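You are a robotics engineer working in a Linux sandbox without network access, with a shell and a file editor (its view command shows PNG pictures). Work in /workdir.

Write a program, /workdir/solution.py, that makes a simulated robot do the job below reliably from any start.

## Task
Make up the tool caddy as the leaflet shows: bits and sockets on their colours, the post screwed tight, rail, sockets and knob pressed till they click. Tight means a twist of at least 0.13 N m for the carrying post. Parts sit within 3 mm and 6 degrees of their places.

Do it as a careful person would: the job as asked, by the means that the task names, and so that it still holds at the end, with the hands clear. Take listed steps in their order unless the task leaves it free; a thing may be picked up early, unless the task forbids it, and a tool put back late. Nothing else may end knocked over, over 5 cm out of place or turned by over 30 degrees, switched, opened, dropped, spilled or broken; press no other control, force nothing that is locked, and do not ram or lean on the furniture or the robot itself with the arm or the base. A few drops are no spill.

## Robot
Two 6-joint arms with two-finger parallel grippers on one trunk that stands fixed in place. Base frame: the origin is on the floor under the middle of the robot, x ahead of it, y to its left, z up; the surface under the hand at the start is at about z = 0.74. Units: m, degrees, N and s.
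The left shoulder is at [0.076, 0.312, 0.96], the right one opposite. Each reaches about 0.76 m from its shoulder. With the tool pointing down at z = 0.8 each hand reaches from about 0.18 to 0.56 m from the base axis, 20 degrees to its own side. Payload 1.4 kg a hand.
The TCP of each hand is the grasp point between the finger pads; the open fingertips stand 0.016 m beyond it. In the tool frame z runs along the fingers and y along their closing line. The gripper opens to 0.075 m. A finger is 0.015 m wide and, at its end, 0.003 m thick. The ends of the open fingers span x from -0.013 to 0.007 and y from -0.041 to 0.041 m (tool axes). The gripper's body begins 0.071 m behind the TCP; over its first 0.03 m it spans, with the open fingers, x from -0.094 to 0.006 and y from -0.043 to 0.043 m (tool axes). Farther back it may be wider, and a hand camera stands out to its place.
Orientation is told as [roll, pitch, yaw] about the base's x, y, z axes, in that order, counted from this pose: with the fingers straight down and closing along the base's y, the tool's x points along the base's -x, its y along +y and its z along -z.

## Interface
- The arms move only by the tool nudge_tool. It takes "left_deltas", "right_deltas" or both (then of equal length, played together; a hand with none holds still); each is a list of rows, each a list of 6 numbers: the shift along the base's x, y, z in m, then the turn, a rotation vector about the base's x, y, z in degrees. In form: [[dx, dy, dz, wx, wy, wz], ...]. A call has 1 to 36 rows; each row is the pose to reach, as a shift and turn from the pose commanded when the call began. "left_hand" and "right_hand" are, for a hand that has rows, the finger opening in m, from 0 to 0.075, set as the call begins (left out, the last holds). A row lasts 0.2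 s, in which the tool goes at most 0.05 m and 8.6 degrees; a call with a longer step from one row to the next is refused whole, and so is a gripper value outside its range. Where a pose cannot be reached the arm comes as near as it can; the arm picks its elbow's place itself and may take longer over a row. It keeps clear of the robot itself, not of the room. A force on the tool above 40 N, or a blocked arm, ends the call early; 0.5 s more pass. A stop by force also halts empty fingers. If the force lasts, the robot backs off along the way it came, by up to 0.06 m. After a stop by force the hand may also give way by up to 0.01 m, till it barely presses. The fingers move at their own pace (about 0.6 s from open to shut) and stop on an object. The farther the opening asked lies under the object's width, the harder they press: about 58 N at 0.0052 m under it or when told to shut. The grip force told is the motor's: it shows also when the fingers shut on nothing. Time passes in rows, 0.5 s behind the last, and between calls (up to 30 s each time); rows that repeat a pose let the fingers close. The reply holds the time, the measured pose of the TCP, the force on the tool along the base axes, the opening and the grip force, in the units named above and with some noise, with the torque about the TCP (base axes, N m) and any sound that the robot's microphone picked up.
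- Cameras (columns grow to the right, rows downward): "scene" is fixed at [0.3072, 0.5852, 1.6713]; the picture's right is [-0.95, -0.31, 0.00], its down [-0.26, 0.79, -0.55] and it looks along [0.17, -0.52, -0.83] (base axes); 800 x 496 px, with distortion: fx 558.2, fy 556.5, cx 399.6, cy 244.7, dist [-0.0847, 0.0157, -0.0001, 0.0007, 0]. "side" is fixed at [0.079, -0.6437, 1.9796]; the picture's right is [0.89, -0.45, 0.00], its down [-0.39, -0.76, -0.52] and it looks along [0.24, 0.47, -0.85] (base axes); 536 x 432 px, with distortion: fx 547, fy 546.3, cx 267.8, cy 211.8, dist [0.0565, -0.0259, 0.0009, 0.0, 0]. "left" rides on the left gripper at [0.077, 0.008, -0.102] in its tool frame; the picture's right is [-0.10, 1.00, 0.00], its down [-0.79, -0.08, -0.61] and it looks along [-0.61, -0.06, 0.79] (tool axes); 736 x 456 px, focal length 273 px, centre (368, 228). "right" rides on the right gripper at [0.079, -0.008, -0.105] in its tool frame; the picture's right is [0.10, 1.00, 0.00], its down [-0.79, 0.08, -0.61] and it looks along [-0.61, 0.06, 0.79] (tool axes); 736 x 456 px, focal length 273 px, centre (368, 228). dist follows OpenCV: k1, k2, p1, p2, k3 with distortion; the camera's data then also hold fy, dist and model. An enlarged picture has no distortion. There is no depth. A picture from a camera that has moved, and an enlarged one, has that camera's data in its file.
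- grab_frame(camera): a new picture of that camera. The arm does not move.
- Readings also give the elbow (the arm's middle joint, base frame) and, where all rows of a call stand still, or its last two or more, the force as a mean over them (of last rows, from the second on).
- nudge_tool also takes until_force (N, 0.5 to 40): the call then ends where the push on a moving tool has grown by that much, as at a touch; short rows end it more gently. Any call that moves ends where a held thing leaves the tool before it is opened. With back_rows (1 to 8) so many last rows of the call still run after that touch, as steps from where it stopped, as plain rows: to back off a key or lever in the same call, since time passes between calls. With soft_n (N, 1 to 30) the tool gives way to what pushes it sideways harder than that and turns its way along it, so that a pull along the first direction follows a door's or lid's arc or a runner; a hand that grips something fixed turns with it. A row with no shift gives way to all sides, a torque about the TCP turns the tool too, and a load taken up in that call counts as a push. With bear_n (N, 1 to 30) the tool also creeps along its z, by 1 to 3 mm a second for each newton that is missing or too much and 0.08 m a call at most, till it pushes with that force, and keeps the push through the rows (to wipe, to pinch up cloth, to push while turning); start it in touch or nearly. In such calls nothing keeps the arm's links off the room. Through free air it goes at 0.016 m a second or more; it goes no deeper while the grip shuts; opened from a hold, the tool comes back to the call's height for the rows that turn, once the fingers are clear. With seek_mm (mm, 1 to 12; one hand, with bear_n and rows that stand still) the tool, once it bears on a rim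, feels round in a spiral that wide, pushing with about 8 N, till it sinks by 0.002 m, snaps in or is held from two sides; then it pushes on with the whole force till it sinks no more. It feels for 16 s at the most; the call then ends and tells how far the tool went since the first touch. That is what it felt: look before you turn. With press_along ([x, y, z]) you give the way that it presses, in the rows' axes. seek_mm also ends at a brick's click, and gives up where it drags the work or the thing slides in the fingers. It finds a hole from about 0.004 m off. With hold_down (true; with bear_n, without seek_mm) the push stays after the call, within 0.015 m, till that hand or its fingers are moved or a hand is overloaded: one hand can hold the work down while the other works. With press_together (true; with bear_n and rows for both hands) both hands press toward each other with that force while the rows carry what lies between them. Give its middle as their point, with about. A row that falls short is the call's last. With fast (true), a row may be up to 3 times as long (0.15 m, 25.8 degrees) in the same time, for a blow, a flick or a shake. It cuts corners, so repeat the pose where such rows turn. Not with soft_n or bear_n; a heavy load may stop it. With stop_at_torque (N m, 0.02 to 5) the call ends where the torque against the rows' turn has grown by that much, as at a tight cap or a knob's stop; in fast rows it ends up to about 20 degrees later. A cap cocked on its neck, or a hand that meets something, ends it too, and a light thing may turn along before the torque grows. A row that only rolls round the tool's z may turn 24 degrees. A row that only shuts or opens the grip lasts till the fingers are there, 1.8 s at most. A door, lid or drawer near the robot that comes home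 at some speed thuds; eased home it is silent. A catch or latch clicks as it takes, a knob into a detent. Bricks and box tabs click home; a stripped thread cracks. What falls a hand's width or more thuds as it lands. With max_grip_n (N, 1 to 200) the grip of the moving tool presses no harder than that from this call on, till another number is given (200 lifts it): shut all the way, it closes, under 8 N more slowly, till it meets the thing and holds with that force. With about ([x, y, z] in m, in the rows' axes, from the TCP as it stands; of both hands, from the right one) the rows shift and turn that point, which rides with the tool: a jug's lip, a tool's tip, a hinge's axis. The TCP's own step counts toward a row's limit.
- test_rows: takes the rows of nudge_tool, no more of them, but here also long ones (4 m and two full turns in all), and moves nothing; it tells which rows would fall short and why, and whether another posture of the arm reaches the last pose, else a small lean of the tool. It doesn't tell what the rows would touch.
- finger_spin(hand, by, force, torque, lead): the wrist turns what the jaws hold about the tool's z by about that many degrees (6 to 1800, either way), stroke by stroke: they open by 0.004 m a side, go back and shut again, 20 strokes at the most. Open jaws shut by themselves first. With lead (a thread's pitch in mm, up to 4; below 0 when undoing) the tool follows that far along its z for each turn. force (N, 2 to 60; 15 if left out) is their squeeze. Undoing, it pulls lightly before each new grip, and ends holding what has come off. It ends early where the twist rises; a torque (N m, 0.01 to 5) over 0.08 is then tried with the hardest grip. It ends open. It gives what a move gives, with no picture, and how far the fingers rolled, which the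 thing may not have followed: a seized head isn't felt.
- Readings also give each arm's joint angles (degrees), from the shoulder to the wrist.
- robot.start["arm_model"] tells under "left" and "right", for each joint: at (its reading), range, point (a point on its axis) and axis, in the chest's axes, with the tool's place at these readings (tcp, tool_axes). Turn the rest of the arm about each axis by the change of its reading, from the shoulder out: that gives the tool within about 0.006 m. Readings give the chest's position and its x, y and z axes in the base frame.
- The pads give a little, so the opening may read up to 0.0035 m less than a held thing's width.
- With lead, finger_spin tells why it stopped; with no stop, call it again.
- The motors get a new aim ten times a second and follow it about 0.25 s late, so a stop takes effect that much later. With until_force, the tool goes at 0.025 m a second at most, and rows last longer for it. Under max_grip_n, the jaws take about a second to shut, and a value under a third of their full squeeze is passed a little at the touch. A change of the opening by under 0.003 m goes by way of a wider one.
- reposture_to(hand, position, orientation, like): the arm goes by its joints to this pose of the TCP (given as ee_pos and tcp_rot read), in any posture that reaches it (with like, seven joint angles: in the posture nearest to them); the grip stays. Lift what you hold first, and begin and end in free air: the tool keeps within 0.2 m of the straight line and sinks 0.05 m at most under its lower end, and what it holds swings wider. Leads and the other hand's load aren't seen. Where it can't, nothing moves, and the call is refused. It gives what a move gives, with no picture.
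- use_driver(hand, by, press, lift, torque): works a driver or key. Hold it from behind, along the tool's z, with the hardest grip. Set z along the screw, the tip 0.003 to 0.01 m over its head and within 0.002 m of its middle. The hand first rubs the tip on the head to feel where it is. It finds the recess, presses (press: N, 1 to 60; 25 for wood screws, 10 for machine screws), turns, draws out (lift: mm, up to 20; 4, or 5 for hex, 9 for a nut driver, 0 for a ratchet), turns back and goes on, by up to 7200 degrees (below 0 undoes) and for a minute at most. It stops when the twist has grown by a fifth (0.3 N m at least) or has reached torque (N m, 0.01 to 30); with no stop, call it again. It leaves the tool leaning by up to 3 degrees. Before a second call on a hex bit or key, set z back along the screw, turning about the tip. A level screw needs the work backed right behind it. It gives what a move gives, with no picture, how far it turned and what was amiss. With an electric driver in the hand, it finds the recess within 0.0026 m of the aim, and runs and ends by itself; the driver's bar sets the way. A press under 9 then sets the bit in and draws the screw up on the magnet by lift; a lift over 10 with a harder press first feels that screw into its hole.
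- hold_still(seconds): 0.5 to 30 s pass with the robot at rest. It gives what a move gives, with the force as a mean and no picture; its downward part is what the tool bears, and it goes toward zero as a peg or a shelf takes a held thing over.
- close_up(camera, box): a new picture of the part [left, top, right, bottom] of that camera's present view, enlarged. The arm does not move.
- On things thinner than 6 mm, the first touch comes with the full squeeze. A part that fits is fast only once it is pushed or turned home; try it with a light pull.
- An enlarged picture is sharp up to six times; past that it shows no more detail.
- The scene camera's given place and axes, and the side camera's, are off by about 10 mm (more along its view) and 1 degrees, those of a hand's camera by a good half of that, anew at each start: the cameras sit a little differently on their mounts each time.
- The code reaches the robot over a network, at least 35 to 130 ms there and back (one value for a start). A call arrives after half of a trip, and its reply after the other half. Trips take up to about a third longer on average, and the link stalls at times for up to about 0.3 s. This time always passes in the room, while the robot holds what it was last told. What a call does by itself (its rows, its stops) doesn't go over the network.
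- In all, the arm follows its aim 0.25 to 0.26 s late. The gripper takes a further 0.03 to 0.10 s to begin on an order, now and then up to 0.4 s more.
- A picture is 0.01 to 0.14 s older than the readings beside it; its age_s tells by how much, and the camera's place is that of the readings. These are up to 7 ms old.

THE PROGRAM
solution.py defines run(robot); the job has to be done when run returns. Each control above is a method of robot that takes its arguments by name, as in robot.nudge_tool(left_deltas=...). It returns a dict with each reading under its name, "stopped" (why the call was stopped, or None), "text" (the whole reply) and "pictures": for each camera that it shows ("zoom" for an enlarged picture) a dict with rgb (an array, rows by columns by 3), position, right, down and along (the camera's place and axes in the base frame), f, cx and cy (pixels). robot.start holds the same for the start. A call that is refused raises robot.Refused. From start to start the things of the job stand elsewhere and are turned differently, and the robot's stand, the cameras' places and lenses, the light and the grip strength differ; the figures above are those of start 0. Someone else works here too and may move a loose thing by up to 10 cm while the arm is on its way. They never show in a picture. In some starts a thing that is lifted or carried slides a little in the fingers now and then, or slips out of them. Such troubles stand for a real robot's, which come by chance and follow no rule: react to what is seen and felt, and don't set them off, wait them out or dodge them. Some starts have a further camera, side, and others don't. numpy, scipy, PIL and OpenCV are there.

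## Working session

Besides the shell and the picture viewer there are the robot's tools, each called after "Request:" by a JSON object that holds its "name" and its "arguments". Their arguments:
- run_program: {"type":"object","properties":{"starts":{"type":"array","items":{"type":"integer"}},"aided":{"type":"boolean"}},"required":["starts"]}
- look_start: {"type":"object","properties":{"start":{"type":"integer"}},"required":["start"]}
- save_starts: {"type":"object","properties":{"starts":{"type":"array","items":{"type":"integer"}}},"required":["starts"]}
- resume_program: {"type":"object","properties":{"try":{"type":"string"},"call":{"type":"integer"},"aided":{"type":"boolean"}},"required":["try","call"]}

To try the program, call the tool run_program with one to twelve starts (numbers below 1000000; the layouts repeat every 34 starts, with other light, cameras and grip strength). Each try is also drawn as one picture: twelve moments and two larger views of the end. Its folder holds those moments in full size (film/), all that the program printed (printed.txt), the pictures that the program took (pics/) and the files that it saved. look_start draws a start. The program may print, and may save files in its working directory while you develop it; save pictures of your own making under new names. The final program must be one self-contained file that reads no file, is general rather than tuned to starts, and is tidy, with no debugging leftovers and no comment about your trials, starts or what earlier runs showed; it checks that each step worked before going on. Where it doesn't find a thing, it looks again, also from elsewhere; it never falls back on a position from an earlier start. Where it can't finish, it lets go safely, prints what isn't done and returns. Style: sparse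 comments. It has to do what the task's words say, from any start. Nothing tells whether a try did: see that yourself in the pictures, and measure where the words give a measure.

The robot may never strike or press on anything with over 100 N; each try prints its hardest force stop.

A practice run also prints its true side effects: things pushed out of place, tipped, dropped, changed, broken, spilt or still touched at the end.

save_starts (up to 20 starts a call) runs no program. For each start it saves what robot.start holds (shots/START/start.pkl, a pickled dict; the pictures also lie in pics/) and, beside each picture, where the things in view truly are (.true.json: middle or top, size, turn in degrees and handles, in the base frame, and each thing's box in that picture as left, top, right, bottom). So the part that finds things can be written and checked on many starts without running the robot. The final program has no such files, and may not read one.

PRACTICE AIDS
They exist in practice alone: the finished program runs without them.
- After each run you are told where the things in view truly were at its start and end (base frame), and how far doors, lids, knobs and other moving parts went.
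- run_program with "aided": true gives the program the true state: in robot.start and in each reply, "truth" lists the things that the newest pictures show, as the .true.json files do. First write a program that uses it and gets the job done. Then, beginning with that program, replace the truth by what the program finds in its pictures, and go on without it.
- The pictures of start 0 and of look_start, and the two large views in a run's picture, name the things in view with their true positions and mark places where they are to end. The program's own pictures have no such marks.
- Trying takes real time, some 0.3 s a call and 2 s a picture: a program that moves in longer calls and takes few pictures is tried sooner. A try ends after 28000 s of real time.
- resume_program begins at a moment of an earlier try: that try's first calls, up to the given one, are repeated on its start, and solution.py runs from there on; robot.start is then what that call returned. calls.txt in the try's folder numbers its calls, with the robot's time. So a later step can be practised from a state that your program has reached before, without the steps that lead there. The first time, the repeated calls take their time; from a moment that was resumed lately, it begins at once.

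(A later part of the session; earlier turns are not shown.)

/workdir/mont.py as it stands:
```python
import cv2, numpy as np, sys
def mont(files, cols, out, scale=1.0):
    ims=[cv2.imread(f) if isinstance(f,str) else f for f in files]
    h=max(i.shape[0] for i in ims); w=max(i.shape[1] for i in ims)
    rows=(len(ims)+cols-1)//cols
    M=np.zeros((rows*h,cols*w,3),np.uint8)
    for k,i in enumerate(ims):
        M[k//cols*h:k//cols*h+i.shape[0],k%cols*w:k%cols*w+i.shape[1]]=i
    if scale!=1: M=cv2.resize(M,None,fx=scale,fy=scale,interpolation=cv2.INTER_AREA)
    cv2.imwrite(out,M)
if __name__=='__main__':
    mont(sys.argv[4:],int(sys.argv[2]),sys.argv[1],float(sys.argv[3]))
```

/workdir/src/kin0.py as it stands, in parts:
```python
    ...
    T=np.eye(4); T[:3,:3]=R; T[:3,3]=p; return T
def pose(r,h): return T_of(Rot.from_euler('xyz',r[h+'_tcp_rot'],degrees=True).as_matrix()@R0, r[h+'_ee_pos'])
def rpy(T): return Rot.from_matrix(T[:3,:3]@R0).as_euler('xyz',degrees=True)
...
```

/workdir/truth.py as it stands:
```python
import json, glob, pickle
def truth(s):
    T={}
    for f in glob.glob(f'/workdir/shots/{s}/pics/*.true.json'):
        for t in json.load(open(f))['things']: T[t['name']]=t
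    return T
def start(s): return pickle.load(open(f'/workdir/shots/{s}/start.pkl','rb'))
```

```bash
cd /workdir; cat > src/kin.py <<'EOF'
import numpy as np
from scipy.spatial.transform import Rotation as Rot

DOWN = np.diag([-1.0, 1.0, -1.0])
ARM_Y = {'left': 0.3, 'right': -0.3}
UPPER, FORE, BEND = 0.264, np.hypot(0.245, 0.06), np.arctan2(0.06, 0.245)
WRIST, TOOL = 0.074, np.array([0.044, 0.0, 0.1663])
Q_LO = np.radians([-140, -88, 2, -88, -88, -118])
Q_HI = np.radians([140, 118, 175, 88, 88, 118])


def rot(axis, a):
    a = np.asarray(a, float)
    R = np.zeros(a.shape + (3, 3))
    i, j = (axis + 1) % 3, (axis + 2) % 3
    R[..., axis, axis] = 1
    R[..., i, i] = R[..., j, j] = np.cos(a)
    R[..., j, i] = np.sin(a)
    R[..., i, j] = -np.sin(a)
    return R


def frame(R=None, p=(0, 0, 0)):
    R = np.eye(3) if R is None else np.asarray(R)
    p = np.asarray(p, float)
    T = np.zeros(np.broadcast_shapes(R.shape[:-2], p.shape[:-1]) + (4, 4))
    T[..., :3, :3], T[..., :3, 3], T[..., 3, 3] = R, p, 1
    return T


def flat(x, y, z, yaw):
    return frame(rot(2, yaw), (x, y, z))


def inv(T):
    Rt = np.swapaxes(T[..., :3, :3], -1, -2)
    return frame(Rt, -(Rt @ T[..., :3, 3:])[..., 0])


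def put(T, pts):
    return np.asarray(pts, float) @ np.swapaxes(T[..., :3, :3], -1, -2) + (T[..., None, :3, 3] if T.ndim > 2 else T[:3, 3])


def turn(v):
    return Rot.from_rotvec(v).as_matrix()


def turn_of(R):
    return Rot.from_matrix(R).as_rotvec()


def twist(v):
    return frame(turn(v[3:6]), v[:3])


def yaw_of(T):
    return np.arctan2(T[1, 0], T[0, 0])


def wrap(a):
    return (a + np.pi) % (2 * np.pi) - np.pi


def raised(T, dz):
    return frame(None, (0, 0, dz)) @ T


def links(hand, q):
    q = np.asarray(q, float)
    R1 = rot(2, q[..., 0])
    R2 = R1 @ rot(1, q[..., 1])
    R3 = R2 @ rot(1, q[..., 2] - np.pi / 2)
    R4 = R3 @ rot(1, q[..., 3] - np.pi / 2)
    R5 = R4 @ rot(0, q[..., 4])
    R6 = R5 @ rot(2, q[..., 5]) @ DOWN
    shoulder = np.array([0.06, ARM_Y[hand], 0.96]) + 0.02 * R1[..., 0]
    elbow = shoulder + UPPER * R2[..., 2]
    knuckle = elbow + R3 @ np.array([0.245, 0, 0.06])
    wrist = knuckle - WRIST * R4[..., 2]
    return (shoulder, elbow, knuckle, wrist), (R1, R2, R3, R4, R5), frame(R6, wrist + R6 @ TOOL)


def forward(hand, q):
    return links(hand, q)[2]


def solve(hand, T):
    """Joint angles for tool poses, and how far (rad) each stays from the nearest limit."""
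    R = T[..., :3, :3]
    w = T[..., :3, 3] - R @ TOOL - np.array([0.06, ARM_Y[hand], 0.96])
    a1 = np.arctan2(w[..., 1], w[..., 0])
    M = rot(2, -a1) @ R @ DOWN
    pitch = np.arctan2(M[..., 0, 2], M[..., 2, 2])
    a5 = -np.arcsin(np.clip(M[..., 1, 2], -1, 1))
    a6 = np.arctan2(M[..., 1, 0], M[..., 1, 1])
    r = np.hypot(w[..., 0], w[..., 1]) - 0.02 + WRIST * np.sin(pitch)
    z = w[..., 2] + WRIST * np.cos(pitch)
    c = (r * r + z * z - UPPER ** 2 - FORE ** 2) / (2 * UPPER * FORE)
    e = np.arccos(np.clip(c, -1, 1))
    a2 = np.arctan2(r, z) - np.arctan2(FORE * np.sin(e), UPPER + FORE * np.cos(e))
    a3 = e + BEND
    q = np.stack([a1, a2, a3, pitch + np.pi - a2 - a3, a5, a6], -1)
    room = np.minimum(q - Q_LO, Q_HI - q).min(-1)
    return q, np.minimum(room, np.where(c < 1, e - 0.25, 0.75 - c))


def read_pose(reply, hand):
    return frame(Rot.from_euler('xyz', reply[hand + '_tcp_rot'], degrees=True).as_matrix() @ DOWN, reply[hand + '_ee_pos'])


def read_joints(reply, hand):
    j = np.radians(reply[hand + '_joint angles'])
    s = 1 if hand == 'right' else -1
    return np.array([s * j[0], j[1], j[3], j[4], s * (np.pi / 2 - j[5]), -s * j[6]])


def angles(T):
    return Rot.from_matrix(T[:3, :3] @ DOWN).as_euler('xyz', degrees=True)


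def aim(yaw, lean=0.0, roll=0.0):
    """Tool axes for a heading, leant about the closing line and rolled about the tool's x."""
    return rot(2, yaw) @ rot(0, roll) @ rot(1, -np.asarray(lean)) @ DOWN
EOF
cat > dev.py <<'EOF'
import sys, pickle, time, numpy as np, cv2
sys.path.insert(0,'/workdir/src')
from kin import *
np.set_printoptions(precision=4,suppress=True,linewidth=170)
class Rec:
    """wraps the robot; logs every call to log.pkl"""
    def __init__(s,robot):
        s._r=robot; s.start=robot.start; s.Refused=robot.Refused; s.n=0; s._f=open('log.pkl','wb'); s._put('start',{},robot.start)
    def _put(s,name,kw,r):
        d={k:v for k,v in r.items() if k!='pictures'}
        d['pictures']={c:{k:v for k,v in p.items() if k!='rgb'} for c,p in r.get('pictures',{}).items()}
        pickle.dump((s.n,name,kw,d),s._f); s._f.flush()
    def __getattr__(s,name):
        def call(**kw):
            s.n+=1
            r=getattr(s._r,name)(**kw); s._put(name,kw,r); return r
        return call
def load(d):
    out=[]
    with open(d+'/log.pkl','rb') as f:
        while True:
            try: out.append(pickle.load(f))
            except EOFError: return out
def cam(p): return frame(np.array([p['right'],p['down'],p['along']]).T,p['position'])
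def last(k=1):
    import glob; return sorted(glob.glob('/workdir/runs/*'))[-k]
EOF
cat > solution.py <<'EOF'
import sys; sys.path.insert(0,'/workdir')
from dev import *
def run(robot):
    R=Rec(robot); rng=np.random.default_rng(0)
    B=np.array([0.485,0.031,0.752])
    for h in ['right','left']:
        X=inv(read_pose(R.start,h))@cam(R.start['pictures'][h]); home=read_pose(R.start,h)
        home=frame(aim(0),(0.25,ARM_Y[h]*1.4,0.95))
        R.nudge_tool(**{h+'_deltas':[[0]*6],h+'_hand':0.0})
        n=0
        while n<22:
            T=frame(aim(rng.uniform(-2.6,2.6),rng.uniform(-0.5,0.6),rng.uniform(-.3,.3)),(rng.uniform(0.25,0.66),rng.uniform(-0.25,0.3),rng.uniform(0.82,1.0)))
            q,room=solve(h,T)
            if room<0.05: continue
            C=T@X
            if C[2,3]<0.9 or (T[1,3]<-0.12 and T[2,3]<0.9) or (T[1,3]>0.17 and T[2,3]<0.87): continue
            P=put(inv(C),B+np.array([[.1,.125,0],[.1,-.125,0],[-.1,.125,0],[-.1,-.125,0]]))
            uv=P[:,:2]/P[:,2:]*273+[368,228]
            if P[:,2].min()<0.1 or uv.min()<0 or uv[:,0].max()>736 or uv[:,1].max()>310: continue
            try: R.reposture_to(hand=h,position=T[:3,3].tolist(),orientation=angles(T).tolist())
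            except robot.Refused as e: print(e); continue
            R.hold_still(seconds=0.5)
            lo=np.maximum(uv.min(0)-30,0); hi=np.minimum(uv.max(0)+30,[736,456])
            R.close_up(camera=h,box=[int(lo[0]),int(lo[1]),int(hi[0]),int(hi[1])])
            n+=1
        R.reposture_to(hand=h,position=home[:3,3].tolist(),orientation=[0,0,0])
    for b in [[330,190,400,250],[380,190,470,260],[325,240,410,310],[380,255,465,330]]: R.close_up(camera='scene',box=b)
EOF
```

```text
(no output)
```

Request:
{"name": "run_program", "arguments": {"starts": [0]}}

```text
start 0: the program ran to its end; ended at 114 s after 140 calls; force stops 0; side effects: none; picture: runs/006_start0/film.png
truly, at the start (base frame, m): caddy base middle [0.485, 0.031, 0.757], turned -95.0 degrees; bit holder middle [0.539, 0.317, 0.754], turned 74.0 degrees; red ringed bit middle [0.433, 0.26, 0.769], turned -90.0 degrees; orange ringed bit middle [0.478, 0.296, 0.769], turned -90.0 degrees; yellow ringed bit middle [0.433, 0.368, 0.769], turned -90.0 degrees; green ringed bit middle [0.478, 0.332, 0.769], turned -90.0 degrees; blue ringed bit middle [0.478, 0.26, 0.769], turned -90.0 degrees; purple ringed bit middle [0.433, 0.332, 0.769], turned -90.0 degrees; white ringed bit middle [0.478, 0.368, 0.769], turned -90.0 degrees; black ringed bit middle [0.433, 0.296, 0.769], turned -90.0 degrees; pocket level middle [0.711, 0.359, 0.751], turned 67.0 degrees; bit driver middle [0.47, -0.424, 0.753], turned -94.0 degrees; socket rail middle [0.518, -0.169, 0.753], turned 0.0 degrees; red ringed socket middle [0.466, -0.335, 0.758], turned 93.0 degrees; orange ringed socket middle [0.632, 0.002, 0.754], turned -130.0 degrees; yellow ringed socket middle [0.582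, -0.345, 0.758], turned -117.0 degrees
truly, at the end (base frame, m): caddy base middle [0.485, 0.031, 0.757], turned -95.0 degrees; bit holder middle [0.539, 0.317, 0.754], turned 74.0 degrees; red ringed bit middle [0.433, 0.26, 0.769], turned -90.0 degrees; orange ringed bit middle [0.478, 0.296, 0.769], turned -90.0 degrees; yellow ringed bit middle [0.433, 0.368, 0.769], turned -90.0 degrees; green ringed bit middle [0.478, 0.332, 0.769], turned -90.0 degrees; blue ringed bit middle [0.478, 0.26, 0.769], turned -90.0 degrees; purple ringed bit middle [0.433, 0.332, 0.769], turned -90.0 degrees; white ringed bit middle [0.478, 0.368, 0.769], turned -90.0 degrees; black ringed bit middle [0.433, 0.296, 0.769], turned -90.0 degrees; pocket level middle [0.711, 0.359, 0.751], turned 67.0 degrees; bit driver middle [0.47, -0.424, 0.753], turned -94.0 degrees; socket rail middle [0.518, -0.169, 0.753], turned 0.0 degrees; red ringed socket middle [0.466, -0.335, 0.758], turned 93.0 degrees; orange ringed socket middle [0.632, 0.002, 0.754], turned -130.0 degrees; yellow ringed socket middle [0.582, -0.345, 0.758], turned -117.0 degrees
```

```bash
cd /workdir; d=$(ls -d runs/*|tail -1); python3 mont.py v/m1.png 4 0.5 $(ls $d/pics/*zoom.png | head -20)
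```

```text
(no output)
```

View /workdir/v/m1.png

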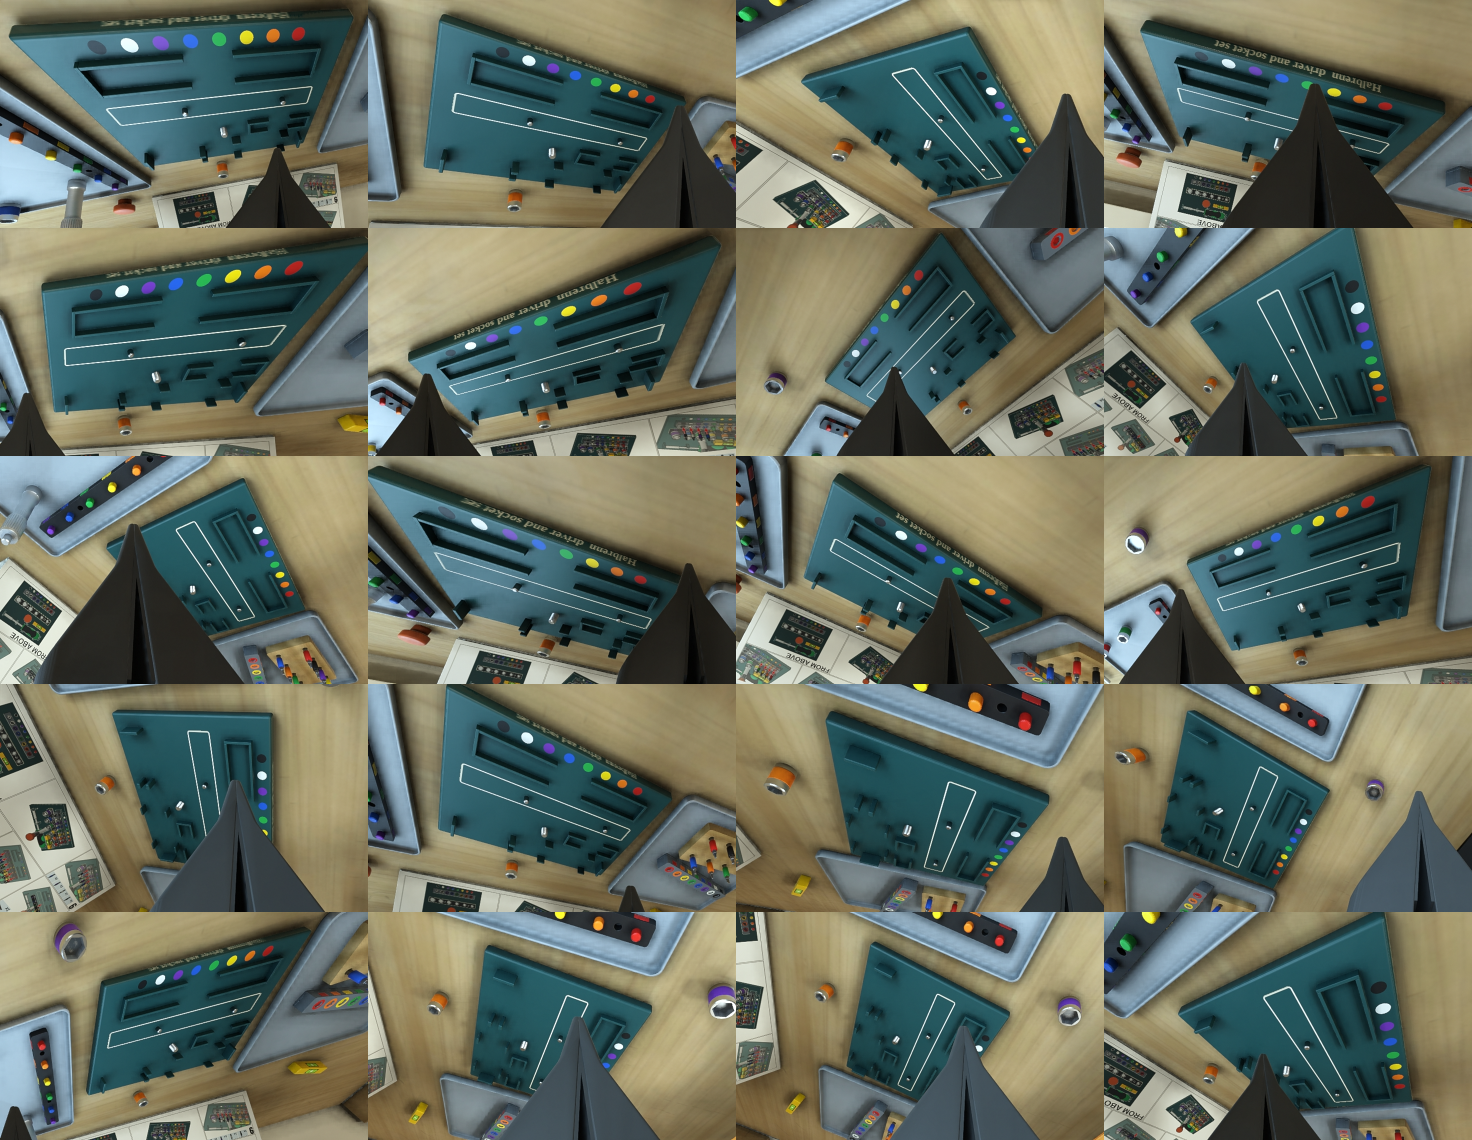

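```bash
cd /workdir; cat >> dev.py <<'EOF'
import json, glob
def pic(path):
    p=json.load(open(path[:-4]+'.json')); p['rgb']=cv2.imread(path)[:,:,::-1].copy(); return p
def proj(p,C,P):
    Q=put(inv(C),P); return Q[...,:2]/Q[...,2:]*p['f']+[p['cx'],p['cy']]
def ortho(p,C,T,x0,x1,y0,y1,res,z=0,grid=None):
    xs=np.arange(x0,x1,res); ys=np.arange(y1,y0,-res); X,Y=np.meshgrid(xs,ys)
    uv=proj(p,C,put(T,np.stack([X,Y,X*0+z],-1))).astype(np.float32)
    im=cv2.remap(p['rgb'],uv[...,0]-.5,uv[...,1]-.5,cv2.INTER_CUBIC)[:,:,::-1].copy()
    if grid: im=gridded(im,x0,x1,y0,y1,res,grid)
    return im
def gridded(im,x0,x1,y0,y1,res,grid):
    o=im.copy()
    for x in np.arange(np.ceil(x0/grid)*grid,x1,grid):
        c=int(round((x-x0)/res)); cv2.line(o,(c,0),(c,im.shape[0]),(255,255,255),1); cv2.putText(im,'%d'%round(x*1000),(c+2,12),0,0.4,(0,255,255),1)
    for y in np.arange(np.ceil(y0/grid)*grid,y1,grid):
        c=int(round((y1-y)/res)); cv2.line(o,(0,c),(im.shape[1],c),(255,255,255),1); cv2.putText(im,'%d'%round(y*1000),(2,c-2),0,0.4,(0,255,255),1)
    return cv2.addWeighted(im,0.82,o,0.18,0)
EOF
python3 - <<'EOF'
from dev import *
p=pic('runs/001_start0/pics/006_zoom.png')
# base top corners clicked in the picture
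uv=np.array([[488,462],[637,124],[348,28],[173,340]],float)
obj=np.array([[-.125,-.098,0],[.125,-.098,0],[.125,.098,0],[-.125,.098,0]])
K=np.array([[p['f'],0,p['cx']],[0,p['f'],p['cy']],[0,0,1]])
ok,r,t=cv2.solvePnP(obj,uv,K,None); C=inv(frame(turn(r.ravel()),t.ravel())); print(proj(p,C,obj)-uv, cam(p)@inv(C))
im=ortho(p,C,np.eye(4),-.14,.14,-.11,.11,0.00025,grid=0.02)
cv2.imwrite('v/a.png',im)
EOF
```

```text
[[ 0.3438 -0.2384]
 [-0.5583  0.123 ]
 [ 0.7207 -0.2448]
 [-0.4847  0.3532]] [[-0.0849  0.9963  0.0032  0.4859]
 [-0.9964 -0.085   0.0026  0.0165]
 [ 0.0029 -0.003   1.      0.7381]
 [ 0.      0.      0.      1.    ]]
```

View /workdir/v/a.png

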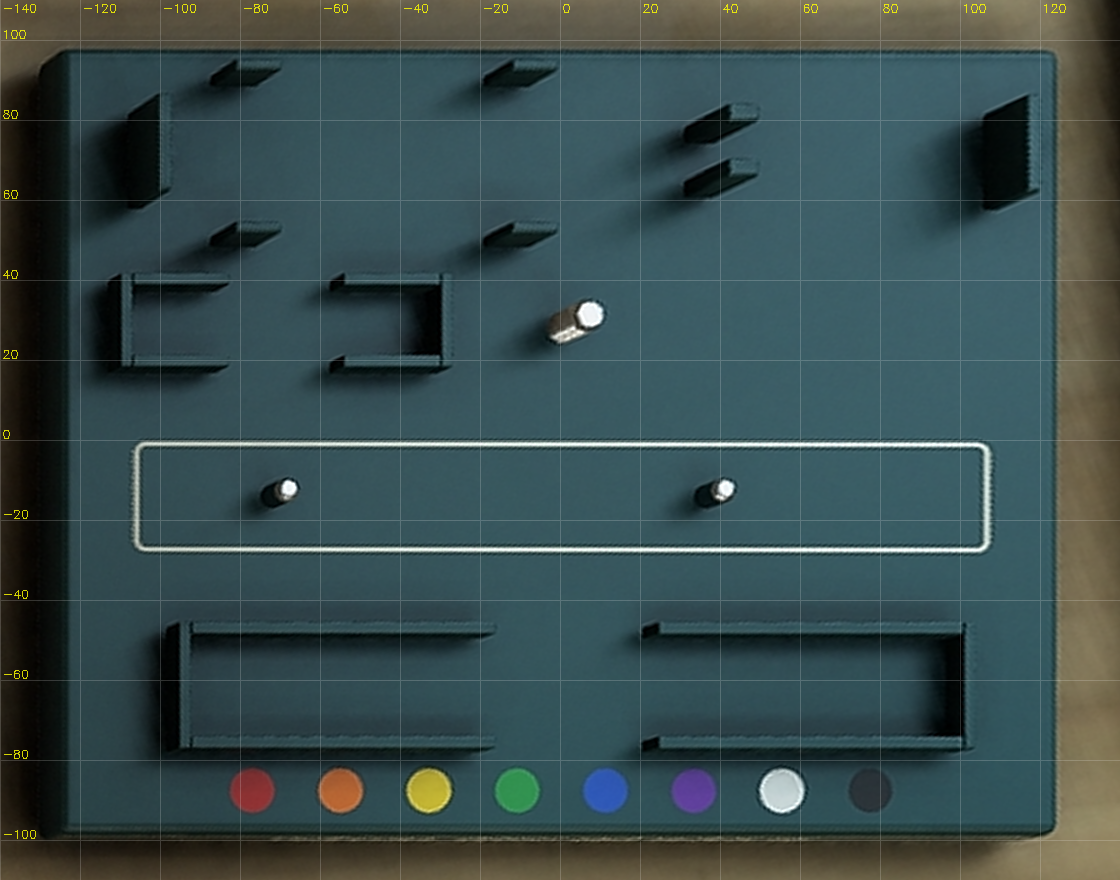

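```bash
cd /workdir; cat > cal0.py <<'EOF'
from dev import *
from scipy.ndimage import map_coordinates
from scipy.optimize import least_squares
COL=np.array([[170,45,45],[200,110,45],[200,185,45],[50,155,80],[50,90,200],[105,60,165],[215,225,225],[45,50,55]],float); TEAL=np.array([50,90,100.])
def model(g):
    pitch,dy,dr,ry,rx,rh=g
    P=[];Tn=[];D=[];K=[]
    for i in range(8):
        a=np.arange(16)*np.pi/8
        P+=list(np.c_[(i-3.5)*pitch+dr*np.cos(a),dy+dr*np.sin(a),0*a]); Tn+=list(np.c_[np.cos(a),np.sin(a),0*a]); D+=[(TEAL-COL[i])/np.linalg.norm(TEAL-COL[i])]*16; K+=[0]*16
    for s in (-1,1):
        for x in np.linspace(-.1,.1,50): P.append([x,ry+s*rh,0]);Tn.append([0,1,0]);D.append(np.ones(3)/1.73);K.append(1)
        for y in np.linspace(-.009,.009,12): P.append([s*rx,ry+y,0]);Tn.append([1,0,0]);D.append(np.ones(3)/1.73);K.append(1)
    return np.array(P),np.array(Tn,float),np.array(D),np.array(K)
G=np.array([.022,-.088,.0055,-.014,.1065,.0133])
def templ(res):
    k=4;r=res/k; W=int(.24/res)*k;H=int(.12/res)*k
    im=np.zeros((H,W,3),np.float32)+TEAL.astype(np.float32)
    f=lambda x,y:(int((x+.12)/r),int((.02-y)/r))
    for i in range(8): cv2.circle(im,f((i-3.5)*.022,-.088),int(.0055/r),COL[i].tolist(),-1)
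    cv2.rectangle(im,f(-.1065,-.0007),f(.1065,-.0273),(215,225,225),int(.0015/r))
    return cv2.resize(im,(W//k,H//k),interpolation=cv2.INTER_AREA)
def hp(a): return cv2.GaussianBlur(a,(0,0),1.5)-cv2.GaussianBlur(a,(0,0),6)
def coarse(p,C,B):
    res=.001; t=hp(templ(res)); best=(-1,)
    for da in np.radians(np.arange(-8,9,2)):
      for dz in (-.012,0,.012):
        B2=B@flat(0,0,dz,da)
        o=ortho(p,C,B2,-.16,.16,-.14,.06,res)[:,:,::-1].astype(np.float32)
        m=cv2.matchTemplate(hp(o),t,cv2.TM_CCOEFF_NORMED); _,v,_,l=cv2.minMaxLoc(m)
        if v>best[0]: best=(v,B2@flat(l[0]*res-.04,.04-l[1]*res,0,0))
    return best
def search(p,C,g,L):
    P,N,D,K=model(g); uv=proj(p,C,P); Tg=np.cross([0,0,1],N); t=proj(p,C,P+1e-4*Tg)-uv; n=np.c_[t[:,1],-t[:,0]]; n/=np.linalg.norm(n,axis=1)[:,None]
    o=((proj(p,C,P+1e-4*N)-uv)*n).sum(1); n*=np.sign(o)[:,None]; sc=abs(o)/1e-4
    s=np.linspace(-1,1,41)[None]*(L*sc[:,None]+1.5); S=(uv[:,None]+s[...,None]*n[:,None]-.5).astype(np.float32)
    im=cv2.GaussianBlur(p['rgb'].astype(np.float32),(0,0),1.0)
    f=lambda d:(cv2.remap(im,S[...,0]+np.float32(d*n[:,0:1]),S[...,1]+np.float32(d*n[:,1:2]),cv2.INTER_CUBIC)*D[:,None]).sum(-1)
    w=np.maximum(sc[:,None]*.0012,2)
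    v=np.where(K[:,None]==0,f(1)-f(-1),f(0)-.5*f(w)-.5*f(-w))
    i=v[:,1:-1].argmax(1)+1; r=np.arange(len(i)); a,b,c=v[r,i-1],v[r,i],v[r,i+1]
    ok=(b>12)&(b>=a)&(b>=c)&(uv.min(1)>5)&(uv[:,0]<730)&(uv[:,1]<450)
    d=s[r,i]+(s[:,1]-s[:,0])*.5*(a-c)/np.minimum(a-2*b+c,-1e-6)
    return ok,uv+d[:,None]*n,n
def fit(p,C,g):
    for L in (.006,.004,.003,.002,.001,.001):
        ok,m,n=search(p,C,g,L); P=model(g)[0][ok]
        f=lambda x:np.r_[((proj(p,C@twist(x),P)-m[ok])*n[ok]).sum(1),x*np.array([30,30,30,10,10,10])*L/.002]
        r=least_squares(f,np.zeros(6),loss='cauchy',f_scale=max(L*400,.3),x_scale=.01); C=C@twist(r.x)
    e=r.fun[:-6]; good=abs(e)<1.0; ok[ok]=good
    return C,ok,m,n,np.sqrt(np.mean(e[good]**2))
def collect(d,B):
    out=[]
    for n,name,kw,r in load(d):
        if name=='hold_still': rd=r
        if name=='close_up' and kw['camera']!='scene':
            p=pic(f'{d}/pics/{n:03d}_zoom.png'); C=cam(p); v,B2=coarse(p,C,B)
            Cb,ok,m,nn,rms=fit(p,inv(B2)@C,G); h=kw['camera']
            out.append(dict(n=n,h=h,p={k:p[k] for k in('f','cx','cy')},C=C,Cb=Cb,ok=ok,m=m,nn=nn,q=read_joints(rd,h),T=read_pose(rd,h),v=v,rms=rms,F=rd[h+'_mean force']))
    return out
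if __name__=='__main__':
    B=flat(.485,.031,.752,np.radians(-95))
    out=collect('runs/006_start0',B)
    for o in out:
        Ct=B@o['Cb']; X=inv(o['T'])@o['C']; Tt=Ct@inv(X)
        print(o['n'],o['h'][0],'%.2f %d %.2f'%(o['v'],o['ok'].sum(),o['rms']),np.degrees(o['q']).round(),((Tt[:3,3]-o['T'][:3,3])*1e3).round(1),np.degrees(turn_of(o['T'][:3,:3].T@Tt[:3,:3])).round(1),np.degrees(solve(o['h'],Tt)[0]-o['q']).round(1), ((forward(o['h'],o['q'])-o['T'])[:3,3]*1e3).round(1))
    pickle.dump(out,open('cal6.pkl','wb'))
EOF
python3 cal0.py
```

```text
Traceback (most recent call last):
  File "/workdir/cal0.py", line 63, in <module>
    out=collect('runs/006_start0',B)
  File "/workdir/cal0.py", line 57, in collect
    p=pic(f'{d}/pics/{n:03d}_zoom.png'); C=cam(p); v,B2=coarse(p,C,B)
  File "/workdir/dev.py", line 29, in pic
    p=json.load(open(path[:-4]+'.json')); p['rgb']=cv2.imread(path)[:,:,::-1].copy(); return p
                ~~~~^^^^^^^^^^^^^^^^^^^
FileNotFoundError: [Errno 2] No such file or directory: 'runs/006_start0/pics/007_zoom.json'
```

```bash
cd /workdir; head -c 600 runs/006_start0/printed.txt; head -8 runs/006_start0/calls.txt; python3 - <<'EOF'
import re
s=open('dev.py').read()
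s=s.replace("""            s.n+=1
            r=getattr(s._r,name)(**kw); s._put""","""            r=getattr(s._r,name)(**kw); s.n+=1; s._put""")
open('dev.py','w').write(s)
s=open('cal0.py').read()
s=s.replace("for n,name,kw,r in load(d):","for n,(_,name,kw,r) in enumerate(load(d)):")
open('cal0.py','w').write(s)
EOF
python3 cal0.py
```

```text
1 1.3 s nudge_tool
2 2.3 s reposture_to
3 3.4 s hold_still
4 3.5 s close_up
5 4.4 s reposture_to
6 5.5 s hold_still
7 5.5 s close_up
8 6.7 s reposture_toTraceback (most recent call last):
  File "/workdir/cal0.py", line 63, in <module>
    out=collect('runs/006_start0',B)
  File "/workdir/cal0.py", line 57, in collect
    p=pic(f'{d}/pics/{n:03d}_zoom.png'); C=cam(p); v,B2=coarse(p,C,B)
  File "/workdir/dev.py", line 28, in pic
    p=json.load(open(path[:-4]+'.json')); p['rgb']=cv2.imread(path)[:,:,::-1].copy(); return p
                ~~~~^^^^^^^^^^^^^^^^^^^
FileNotFoundError: [Errno 2] No such file or directory: 'runs/006_start0/pics/007_zoom.json'
```

```bash
cd /workdir; ls runs/006_start0/pics | head -20 | tr '\n' ' '; ls runs/005_start34/pics | tr '\n' ' '; python3 - <<'EOF'
s=open('dev.py').read()
s+='''
def loadp(d):
    """log entries with the picture's path attached"""
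    L=load(d); fs=[f for f in sorted(glob.glob(d+'/pics/*.png')) if '/000_' not in f]; fs.sort(key=lambda f:int(f.split('/')[-1].split('_')[0])); k=0
    for n,name,kw,r in L[1:]:
        if name in('close_up','grab_frame'): r['path']=fs[k]; k+=1
    return L
'''
open('dev.py','w').write(s)
s=open('cal0.py').read()
s=s.replace("enumerate(load(d))","enumerate(loadp(d))").replace("pic(f'{d}/pics/{n:03d}_zoom.png')","pic(r['path'])")
open('cal0.py','w').write(s)
EOF
python3 cal0.py
```

```text
000_left.json 000_left.png 000_right.json 000_right.png 000_scene.json 000_scene.png 000_side.json 000_side.png 004_zoom.json 004_zoom.png 008_zoom.json 008_zoom.png 011_zoom.json 011_zoom.png 014_zoom.json 014_zoom.png 018_zoom.json 018_zoom.png 021_zoom.json 021_zoom.png 000_left.json 000_left.png 000_right.json 000_right.png 000_scene.json 000_scene.png 000_side.json 000_side.png 003_right.json 003_right.png 004_zoom.json 004_zoom.png 4 r 0.65 251 0.19 [ 48.  33.  88.  30. -13. -52.] [ 9.1  0.8 -7.5] [ 0.1 -2.3  1.3] [-0.2  0.8  1.1 -3.3 -1.7 -0.8] [-0.   0.3 -0. ]
7 r 0.77 252 0.20 [ 49.  20.  87.  56.  10. -28.] [  7.3   8.  -14.1] [ 1.6 -2.3  1.3] [ 0.8  1.3  1.3 -3.8 -2.8 -2.3] [0.1 0.4 0.1]
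10 r 0.76 238 0.23 [ 39.   5. 111.  55.   8.  25.] [ 2.3 12.4 -8.8] [ 2.6 -0.3  1.4] [ 2.6  1.4  0.5 -3.5 -2.7 -4.1] [ 0.1 -0.2 -0. ]
13 r 0.52 216 0.20 [ 63.  38.  83.  56. -24. -58.] [10.1  2.1 -9.9] [ 0.1 -2.1  1.9] [-0.4  1.   1.  -3.2 -1.8 -1. ] [0.5 0.  0.4]
16 r 0.79 252 0.22 [ 41.  11. 104.  54. -17. -57.] [ 7.2 -2.2 -7.6] [ 0.1 -2.4  2.1] [-0.2 -0.   2.2 -3.4 -2.1 -1.7] [-0.1  0.1  0.3]
19 r 0.56 248 0.21 [ 57.  26.  96.  61. -24. -97.] [  6.1  -4.4 -10. ] [-1.4 -1.7  2.2] [-0.3 -0.6  3.6 -4.4 -1.8 -1.3] [-0.1 -0.1  0.3]
22 r 0.69 234 0.23 [ 40.  36.  67.  69.   4. -98.] [ -0.7  -5.5 -16.5] [-2.5 -2.3  1.3] [ 0.5 -3.4  9.  -7.7 -2.7 -1.9] [-0.2  0.3 -0.2]
25 r 0.77 252 0.26 [ 37.  42.  70.  55. -14.  13.] [ 6.7  8.6 -5.7] [ 2.5 -0.7  1.7] [ 1.   2.  -1.7 -1.3 -2.5 -2.4] [ 0.1 -0.3  0.3]
28 r 0.84 252 0.22 [16. 18. 78. 77.  0. 31.] [ 5.3  4.1 -2.9] [ 2.5 -0.2  1.8] [ 1.2  0.1  0.7 -2.2 -2.2 -2.8] [0.3 0.2 0.3]
31 r 0.50 246 0.21 [ 59.  68.  34.  72. -12. -44.] [  9.1   4.5 -13.5] [ 0.5 -2.1  1.4] [-0.1  1.9 -0.6 -2.5 -2.  -1.1] [-0.5 -0.1 -0. ]
34 r 0.65 224 0.21 [ 60.  24. 101.  44. -22. -31.] [10.2  6.1 -8.5] [ 1.3 -1.8  2. ] [-0.2  2.  -0.6 -2.5 -2.  -1.5] [-0.3 -0.2 -0.5]
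37 r 0.71 250 0.22 [ 41.  32.  72.  84.  -6. -78.] [  3.5  -4.3 -15. ] [-1.4 -2.7  2.2] [ 0.2 -2.4  6.5 -6.1 -2.3 -2.1] [0.4 0.2 0.1]
40 r 0.68 167 0.19 [ 41.   7.  98.  62. -11.  36.] [ 1.7 14.2 -4.4] [2.4 0.5 1.7] [ 2.6  1.9 -0.7 -1.6 -2.8 -4.1] [0.2 0.2 0.1]
43 r 0.79 252 0.19 [ 55.  10.  93.  51.  -9. -31.] [ 7.3  8.5 -8. ] [ 1.5 -2.2  1.4] [ 0.7  1.5  0.4 -2.8 -2.7 -1.9] [-0.3  0.3 -0.1]
46 r 0.73 251 0.21 [  4.  25.  92.  70.  28. 105.] [-1.5  8.4 -2.7] [1.  2.  0.7] [ 2.  -1.7  2.7 -3.8 -1.4 -3.9] [0.1 0.5 0.2]
49 r 0.80 252 0.20 [ 32.  -2. 109.  74.  -6.  84.] [-5.6 11.2 -6.5] [1.8 1.9 2. ] [ 4.  -0.4  2.4 -3.  -2.  -5.9] [ 0.  -0.1  0.1]
52 r 0.78 252 0.22 [ 10. -25. 121.  63.   4. -30.] [ 3.8 -2.9 -6.5] [ 0.6 -2.4  1.4] [ 0.3 -1.3  2.4 -2.9 -1.9 -1.7] [ 0.1 -0.3  0. ]
55 r 0.59 134 0.21 [ 8. 23. 78. 71. 16. 90.] [ 1.2  9.1 -2.5] [1.2 1.6 1.1] [ 2.1 -0.5  1.4 -2.6 -2.  -3.4] [-0.  -0.1 -0. ]
58 r 0.76 155 0.16 [16. 12. 89. 67.  8. 87.] [ 1.  10.4 -2.7] [1.1 1.5 1.3] [ 2.3  0.2  0.7 -2.  -2.  -3.7] [ 0.2 -0.  -0.1]
61 r 0.78 252 0.25 [ 30.  27. 102.  27.   1.  20.] [ 8.3  6.8 -3.2] [ 2.3 -0.4  1.4] [ 0.9  1.8 -1.5 -1.4 -2.3 -2.3] [ 0.1 -0.3  0.4]
64 r 0.38 216 0.23 [ 65.  58.  49.  68. -17. -76.] [  7.4   0.6 -13. ] [-0.6 -2.   1.4] [-0.2 -0.3  3.7 -4.6 -1.8 -0.9] [-0.2 -0.1 -0.3]
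67 r 0.73 250 0.15 [ 42.  39.  53.  82.  -3. -63.] [  4.3  -2.  -13.6] [-0.6 -3.1  1.7] [ 0.3 -3.1  8.1 -6.9 -2.6 -1.9] [-0.1  0.1 -0.1]
72 l 0.31 249 0.15 [ -3.  -6. 125.  61.  -7.  30.] [-11.7   4.2  11.6] [ 0.1 -4.6  0.3] [-0.7 -7.5  2.6  0.7  2.3  0.9] [ 0.2  0.1 -0. ]
75 l 0.27 75 0.27 [-40.  18. 107.  50.   8.  90.] [-10.7 -28.  -29. ] [  3.2 -10.9  -5.9] [-10.3   3.7   2.5  -5.   12.2  16.2] [0.3 0.3 0.4]
78 l 0.29 163 0.34 [ -8.  19. 109.  43. -36. -47.] [-8.4 -0.  20.2] [-3.1  2.7 -0.3] [-2.1 -4.5 -0.   2.8  4.5  3. ] [0.4 0.1 0.3]
81 l 0.21 64 0.26 [-46.  11.  99.  62.  12.  15.] [ -7.5 -34.1 -57. ] [-6.  -9.7 -1.9] [ -9.2   2.1  12.  -18.7  10.6   9.2] [-0.  -0.2 -0.1]
84 l 0.30 252 0.15 [-37.  11.  93.  57.   3.  39.] [-17.5  -0.9  12.6] [ 0.3 -4.9  0.2] [-3.5 -6.4  5.1 -2.4  4.1  2.8] [-0.2  0.2 -0.3]
87 l 0.20 192 0.19 [-13.  -7. 126.  42. -12. -45.] [-10.8  11.6  18.7] [-3.7  0.1  0.6] [ 0.3 -6.3  1.4  2.3  2.6 -0.3] [-0.1  0.   0.1]
90 l 0.35 235 0.17 [-59.  37.  82.  74.  31. 104.] [-16.8 -17.8   8.4] [ 4.8 -2.5 -1.7] [-4.8 -2.2  1.9 -1.4  2.8  4.8] [0.  0.  0.1]
93 l 0.26 55 0.12 [-44.  30.  85.  69.   5.  93.] [-7.1 28.1 12.8] [1.1 0.8 1.4] [ 2.7 -6.8  7.  -1.7 -0.6 -4.2] [-0.1  0.3 -0.2]
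96 l 0.53 246 0.17 [ -7.  34.  65.  80. -16.  28.] [-12.8   4.2  15.1] [-0.7 -5.   0.8] [-0.8 -7.6  6.9 -3.8  3.1  1.1] [-0.1  0.2 -0.2]
99 l 0.18 241 0.21 [-24. -16. 145.  23. -19. -28.] [-9.9 13.7 12.7] [-3.5 -1.1  0.8] [ 0.3 -8.2  2.6  3.   2.5 -0.2] [-0.1 -0.   0.3]
102 l 0.33 252 0.18 [ -8.  -2. 111.  58.   3. -37.] [-13.2   6.3  21. ] [-3.7 -1.2 -0.2] [-0.4 -6.   1.3  1.5  2.4  0.5] [ 0.2 -0.3 -0.1]
105 l 0.32 250 0.16 [-61.  25.  92.  80.  30. 101.] [-15.6 -17.6   6.5] [ 4.6 -2.9 -1.9] [-5.3 -1.6  0.8 -0.7  2.6  5.6] [-0.2  0.1  0. ]
108 l 0.20 88 0.39 [-46.  -7. 142.  21.   3. -17.] [ 47.7 -16.9 -18. ] [ 2.3 -1.1  0.5] [ 6.  12.3 -7.2 -5.6 -5.2 -5.9] [ 0.1  0.4 -0.2]
111 l 0.24 233 0.18 [-43.  28.  94.  57.   4. -35.] [-6.3 -1.6 16.2] [-4.5 -0.5 -0.3] [-2.3 -4.3  2.6 -1.1  3.6  2.3] [ 0.1 -0.2 -0.2]
114 l 0.53 188 0.20 [-16.  35.  86.  60. -26. -84.] [ 4.7 13.6 14.3] [-2.2  3.2  1.1] [ 0.6 -2.8  0.6  0.4  3.4 -0.8] [ 0.2  0.1 -0.3]
117 l 0.61 214 0.18 [-12.  54.  38.  78. -10. -88.] [ 3.6  4.3 20.5] [-1.3  2.9  0.8] [-0.4  1.  -6.3  4.1  3.  -0.2] [ 0.1 -0.2 -0.3]
120 l 0.20 244 0.17 [-48.   5. 122.  29.   9.  17.] [-15.1   2.9  12.6] [-1.4 -4.  -0.1] [-3.5 -6.   4.3 -1.1  4.1  2.7] [0.3 0.  0.4]
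123 l 0.25 245 0.15 [-35.  18. 112.  37.  13.  59.] [-14.8  -5.7  13.9] [ 2.2 -4.4 -0.5] [-3.8 -5.9  4.9 -2.2  3.7  3.3] [0.1 0.3 0.3]
126 l 0.45 240 0.18 [-21.   6. 108.  44.  -8. -59.] [-9.5  8.3 21.9] [-3.6  1.2  0.7] [-0.8 -5.3  1.5  1.3  3.2  0.3] [ 0.2 -0.3 -0.1]
129 l 0.64 252 0.23 [ -9.  33.  70.  55. -11. -70.] [-6.1 10.  24.1] [-2.9  1.9  0.9] [ 0.2 -4.   1.5  0.4  2.7 -0.6] [-0.3 -0.5  0.2]
132 l 0.47 249 0.14 [-32.  12.  92.  72. -11. 113.] [-12.1  -2.7  12.4] [ 6.1 -1.6  1. ] [-3.5 -6.4  4.6 -3.7  4.3  3.3] [0.3 0.2 0.4]
135 l 0.21 64 0.27 [-32.  -2. 132.  34.  11.  67.] [ 35.3 -24.9  -9.2] [-2.   1.7  0.1] [ -0.   12.1 -11.3   1.8  -0.8   0.4] [-0.1 -0.1 -0.2]
```

```bash
cd /workdir; cat > cal1.py <<'EOF'
from cal0 import *
out=pickle.load(open('cal6.pkl','rb')); B=flat(.485,.031,.752,np.radians(-95))
def grav(h,q):
    (s,e,k,w),Rs,T=links(h,q); R1=Rs[0]; n=R1[:,1]
    ms=[(1.4,(s+e)/2),(1.0,(e+k)/2),(.45,k),(.4,w),(.7,w+T[:3,2]*.06)]
    tq=lambda p,ax,i:sum(np.cross(c-p,[0,0,-9.81*m])@ax for m,c in ms[i:])
    return np.array([0,tq(s,n,0),tq(e,n,1),tq(k,n,2),tq(w,Rs[3][:,0],4),0])
for h in ['right','left']:
    O=[o for o in out if o['h']==h and o['ok'].sum()>120]
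    for o in O: o['qq']=solve(h,o['T'])[0]; o['X']=inv(o['T'])@o['C']; o['g']=grav(h,o['qq'])
    X0=frame(Rot.from_matrix([o['X'][:3,:3] for o in O]).mean().as_matrix(),np.mean([o['X'][:3,3] for o in O],0)); print(h,X0)
    for o in O: o['qq']=solve(h,o['C']@inv(X0))[0]
    for mode in ['off','off+grav','off+grav+gain','off+grav+base']:
        def pred(x,o):
            q=o['qq']+x[:6]
            if 'grav' in mode: q=q+x[13:19]*o['g']
            if 'gain' in mode: q=q+x[19:25]*(o['qq']-np.radians([0,20,90,60,0,0]))
            A=twist(x[19:25]) if 'base' in mode else np.eye(4)
            return inv(raised(B,x[12]))@A@forward(h,q)@X0@twist(x[6:12])
        def res(x):
            r=[]
            for o in O:
                E=pred(x,o)@inv(o['Cb']); r+=[*(E[:3,3]*1e3),*(np.degrees(turn_of(E[:3,:3]))*3)]
            return np.r_[r,x[:6],x[6:9]*30,x[9:12]*20,x[12]*30,x[13:]*3]
        r=least_squares(res,np.zeros(25),loss='soft_l1'); x=r.x; e=r.fun[:6*len(O)].reshape(-1,6)
        print(mode,'dq',np.degrees(x[:6]).round(2),'cam',(x[6:9]*1e3).round(1),np.degrees(x[9:12]).round(2),'dz %.1f'%(x[12]*1e3),'g',np.degrees(x[13:19]).round(2),x[19:].round(4)); print('   rms',e[:,:3].std(0).round(2),(e[:,3:].std(0)/3).round(2))
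EOF
python3 cal1.py
```

```text
right [[ 0.0985 -0.787  -0.6091  0.079 ]
 [ 0.9951  0.0789  0.0589 -0.0078]
 [ 0.0017 -0.6119  0.7909 -0.1053]
 [ 0.      0.      0.      1.    ]]
off dq [ 0.33 -0.47  0.35 -0.92 -1.18 -1.71] cam [-1.1  3.   6.4] [-0.37 -0.37 -0.26] dz 9.4 g [0. 0. 0. 0. 0. 0.] [0. 0. 0. 0. 0. 0.]
   rms [1.2  1.09 2.68] [0.48 0.48 0.24]
off+grav dq [ 0.42 -1.65  1.9  -0.62 -1.31 -1.79] cam [-1.5  3.9  6.7] [-0.21 -0.28 -0.19] dz 12.8 g [-0.    0.1  -0.33  0.35 -0.13  0.  ] [0. 0. 0. 0. 0. 0.]
   rms [1.14 1.49 1.93] [0.51 0.42 0.22]
off+grav+gain dq [ 0.34 -2.49  0.82 -0.66 -1.32 -1.79] cam [-2.2  5.2  5.9] [-0.09 -0.29 -0.18] dz 13.4 g [ 0.    0.21 -0.13  0.68  8.82  0.  ] [0.0033 0.0074 0.0216 0.0187 0.0689 0.0017]
   rms [1.18 0.91 1.63] [0.55 0.38 0.24]
off+grav+base dq [-0.39  1.07 -0.57 -1.09 -0.82 -1.37] cam [-3.6  0.5 12.7] [-0.17  0.01  0.08] dz 0.1 g [-0.   -0.01 -0.05  0.92  1.69 -0.  ] [ 0.0086 -0.0086 -0.0076 -0.0111 -0.0211  0.0012]
   rms [1.34 0.88 1.16] [0.34 0.23 0.22]
left [[-0.097  -0.7863 -0.6102  0.0774]
 [ 0.9953 -0.0763 -0.0599  0.0075]
 [ 0.0005 -0.6132  0.79   -0.101 ]
 [ 0.      0.      0.      1.    ]]
off dq [-1.5  -2.21  2.53 -3.32  3.1   1.16] cam [  1.1   7.8 -23.9] [-0.15 -0.35 -0.3 ] dz 6.5 g [0. 0. 0. 0. 0. 0.] [0. 0. 0. 0. 0. 0.]
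   rms [3.49 1.45 3.77] [0.78 0.48 0.35]
off+grav dq [-1.51 -3.87  5.64 -2.84  3.04  1.18] cam [  1.1   8.7 -22.9] [ 0.02 -0.38 -0.32] dz 8.7 g [-0.    0.17 -0.67  0.84  1.51  0.  ] [0. 0. 0. 0. 0. 0.]
   rms [3.61 1.41 2.08] [0.73 0.34 0.35]
off+grav+gain dq [-1.03 -3.28  5.39 -3.21  2.93  1.06] cam [  0.4   5.2 -18.1] [-0.03 -0.29 -0.24] dz 1.2 g [ 0.    0.08 -0.55  2.05 -1.36  0.  ] [ 0.0146  0.0271  0.0143  0.0223 -0.0226  0.0026]
   rms [3.05 1.25 1.93] [0.85 0.32 0.31]
off+grav+base dq [-0.53 -0.3   1.67 -3.15  2.74  0.58] cam [  3.4   4.7 -16.6] [-0.08 -0.63 -0.56] dz 0.0 g [ 0.    0.03 -0.23  1.01  2.09  0.  ] [ 0.0027  0.0034 -0.0043  0.0053 -0.0184 -0.0016]
   rms [2.92 1.25 1.37] [0.7  0.33 0.36]
```

```bash
cd /workdir; cat > cal2.py <<'EOF'
from cal0 import *
from scipy.sparse import lil_matrix
out=[o for o in pickle.load(open('cal6.pkl','rb')) if o['ok'].sum()>200]
def res(x):
    g=G.copy(); g[1:]+=x[:5]; g[3]=G[3]; P=model(g)[0]; P[128:,0]+=x[2]; r=[]
    for i,o in enumerate(out):
        j=5 if o['h']=='left' else 9
        Q=put(inv(o['Cb']@twist(x[13+6*i:19+6*i])),P[o['ok']]); xy=Q[:,:2]/Q[:,2:]; xy=xy*(1+x[j]+x[j+1]*(xy**2).sum(1)[:,None])+x[j+2:j+4]
        uv=xy*o['p']['f']+[o['p']['cx'],o['p']['cy']]
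        r.append(((uv-o['m'][o['ok']])*o['nn'][o['ok']]).sum(1))
    return np.concatenate(r)
S=lil_matrix((sum(o['ok'].sum() for o in out),13+6*len(out))); S[:,:13]=1;k=0
for i,o in enumerate(out): n=o['ok'].sum(); S[k:k+n,13+6*i:19+6*i]=1;k+=n
x=np.zeros(S.shape[1]); print(res(x).std())
from scipy.optimize._numdiff import approx_derivative
for it in range(5):
    r=res(x); J=approx_derivative(res,x,sparsity=S,abs_step=1e-6).toarray(); w=1/np.sqrt(1+(r/.3)**2)
    x-=np.linalg.lstsq(J*w[:,None],r*w,rcond=None)[0]
print(res(x).std(),x[:5]*1e3,x[5:13])
EOF
python3 cal2.py; python3 - <<'EOF'
from truth import *
import cv2,numpy as np
from mont import mont
mont([cv2.imread(f'shots/{s}/pics/000_{h}.png')[150:300,240:500] for s in range(10) for h in ['left','right']],4,'v/m1.png',1.3)
EOF
```

```text
0.19522767677199415
0.1683872047549549 [ 1.0856  0.016   0.0918 -0.4324 -0.2207] [-0.0007  0.0004  0.001  -0.001  -0.     -0.0002 -0.0024  0.0004]
```

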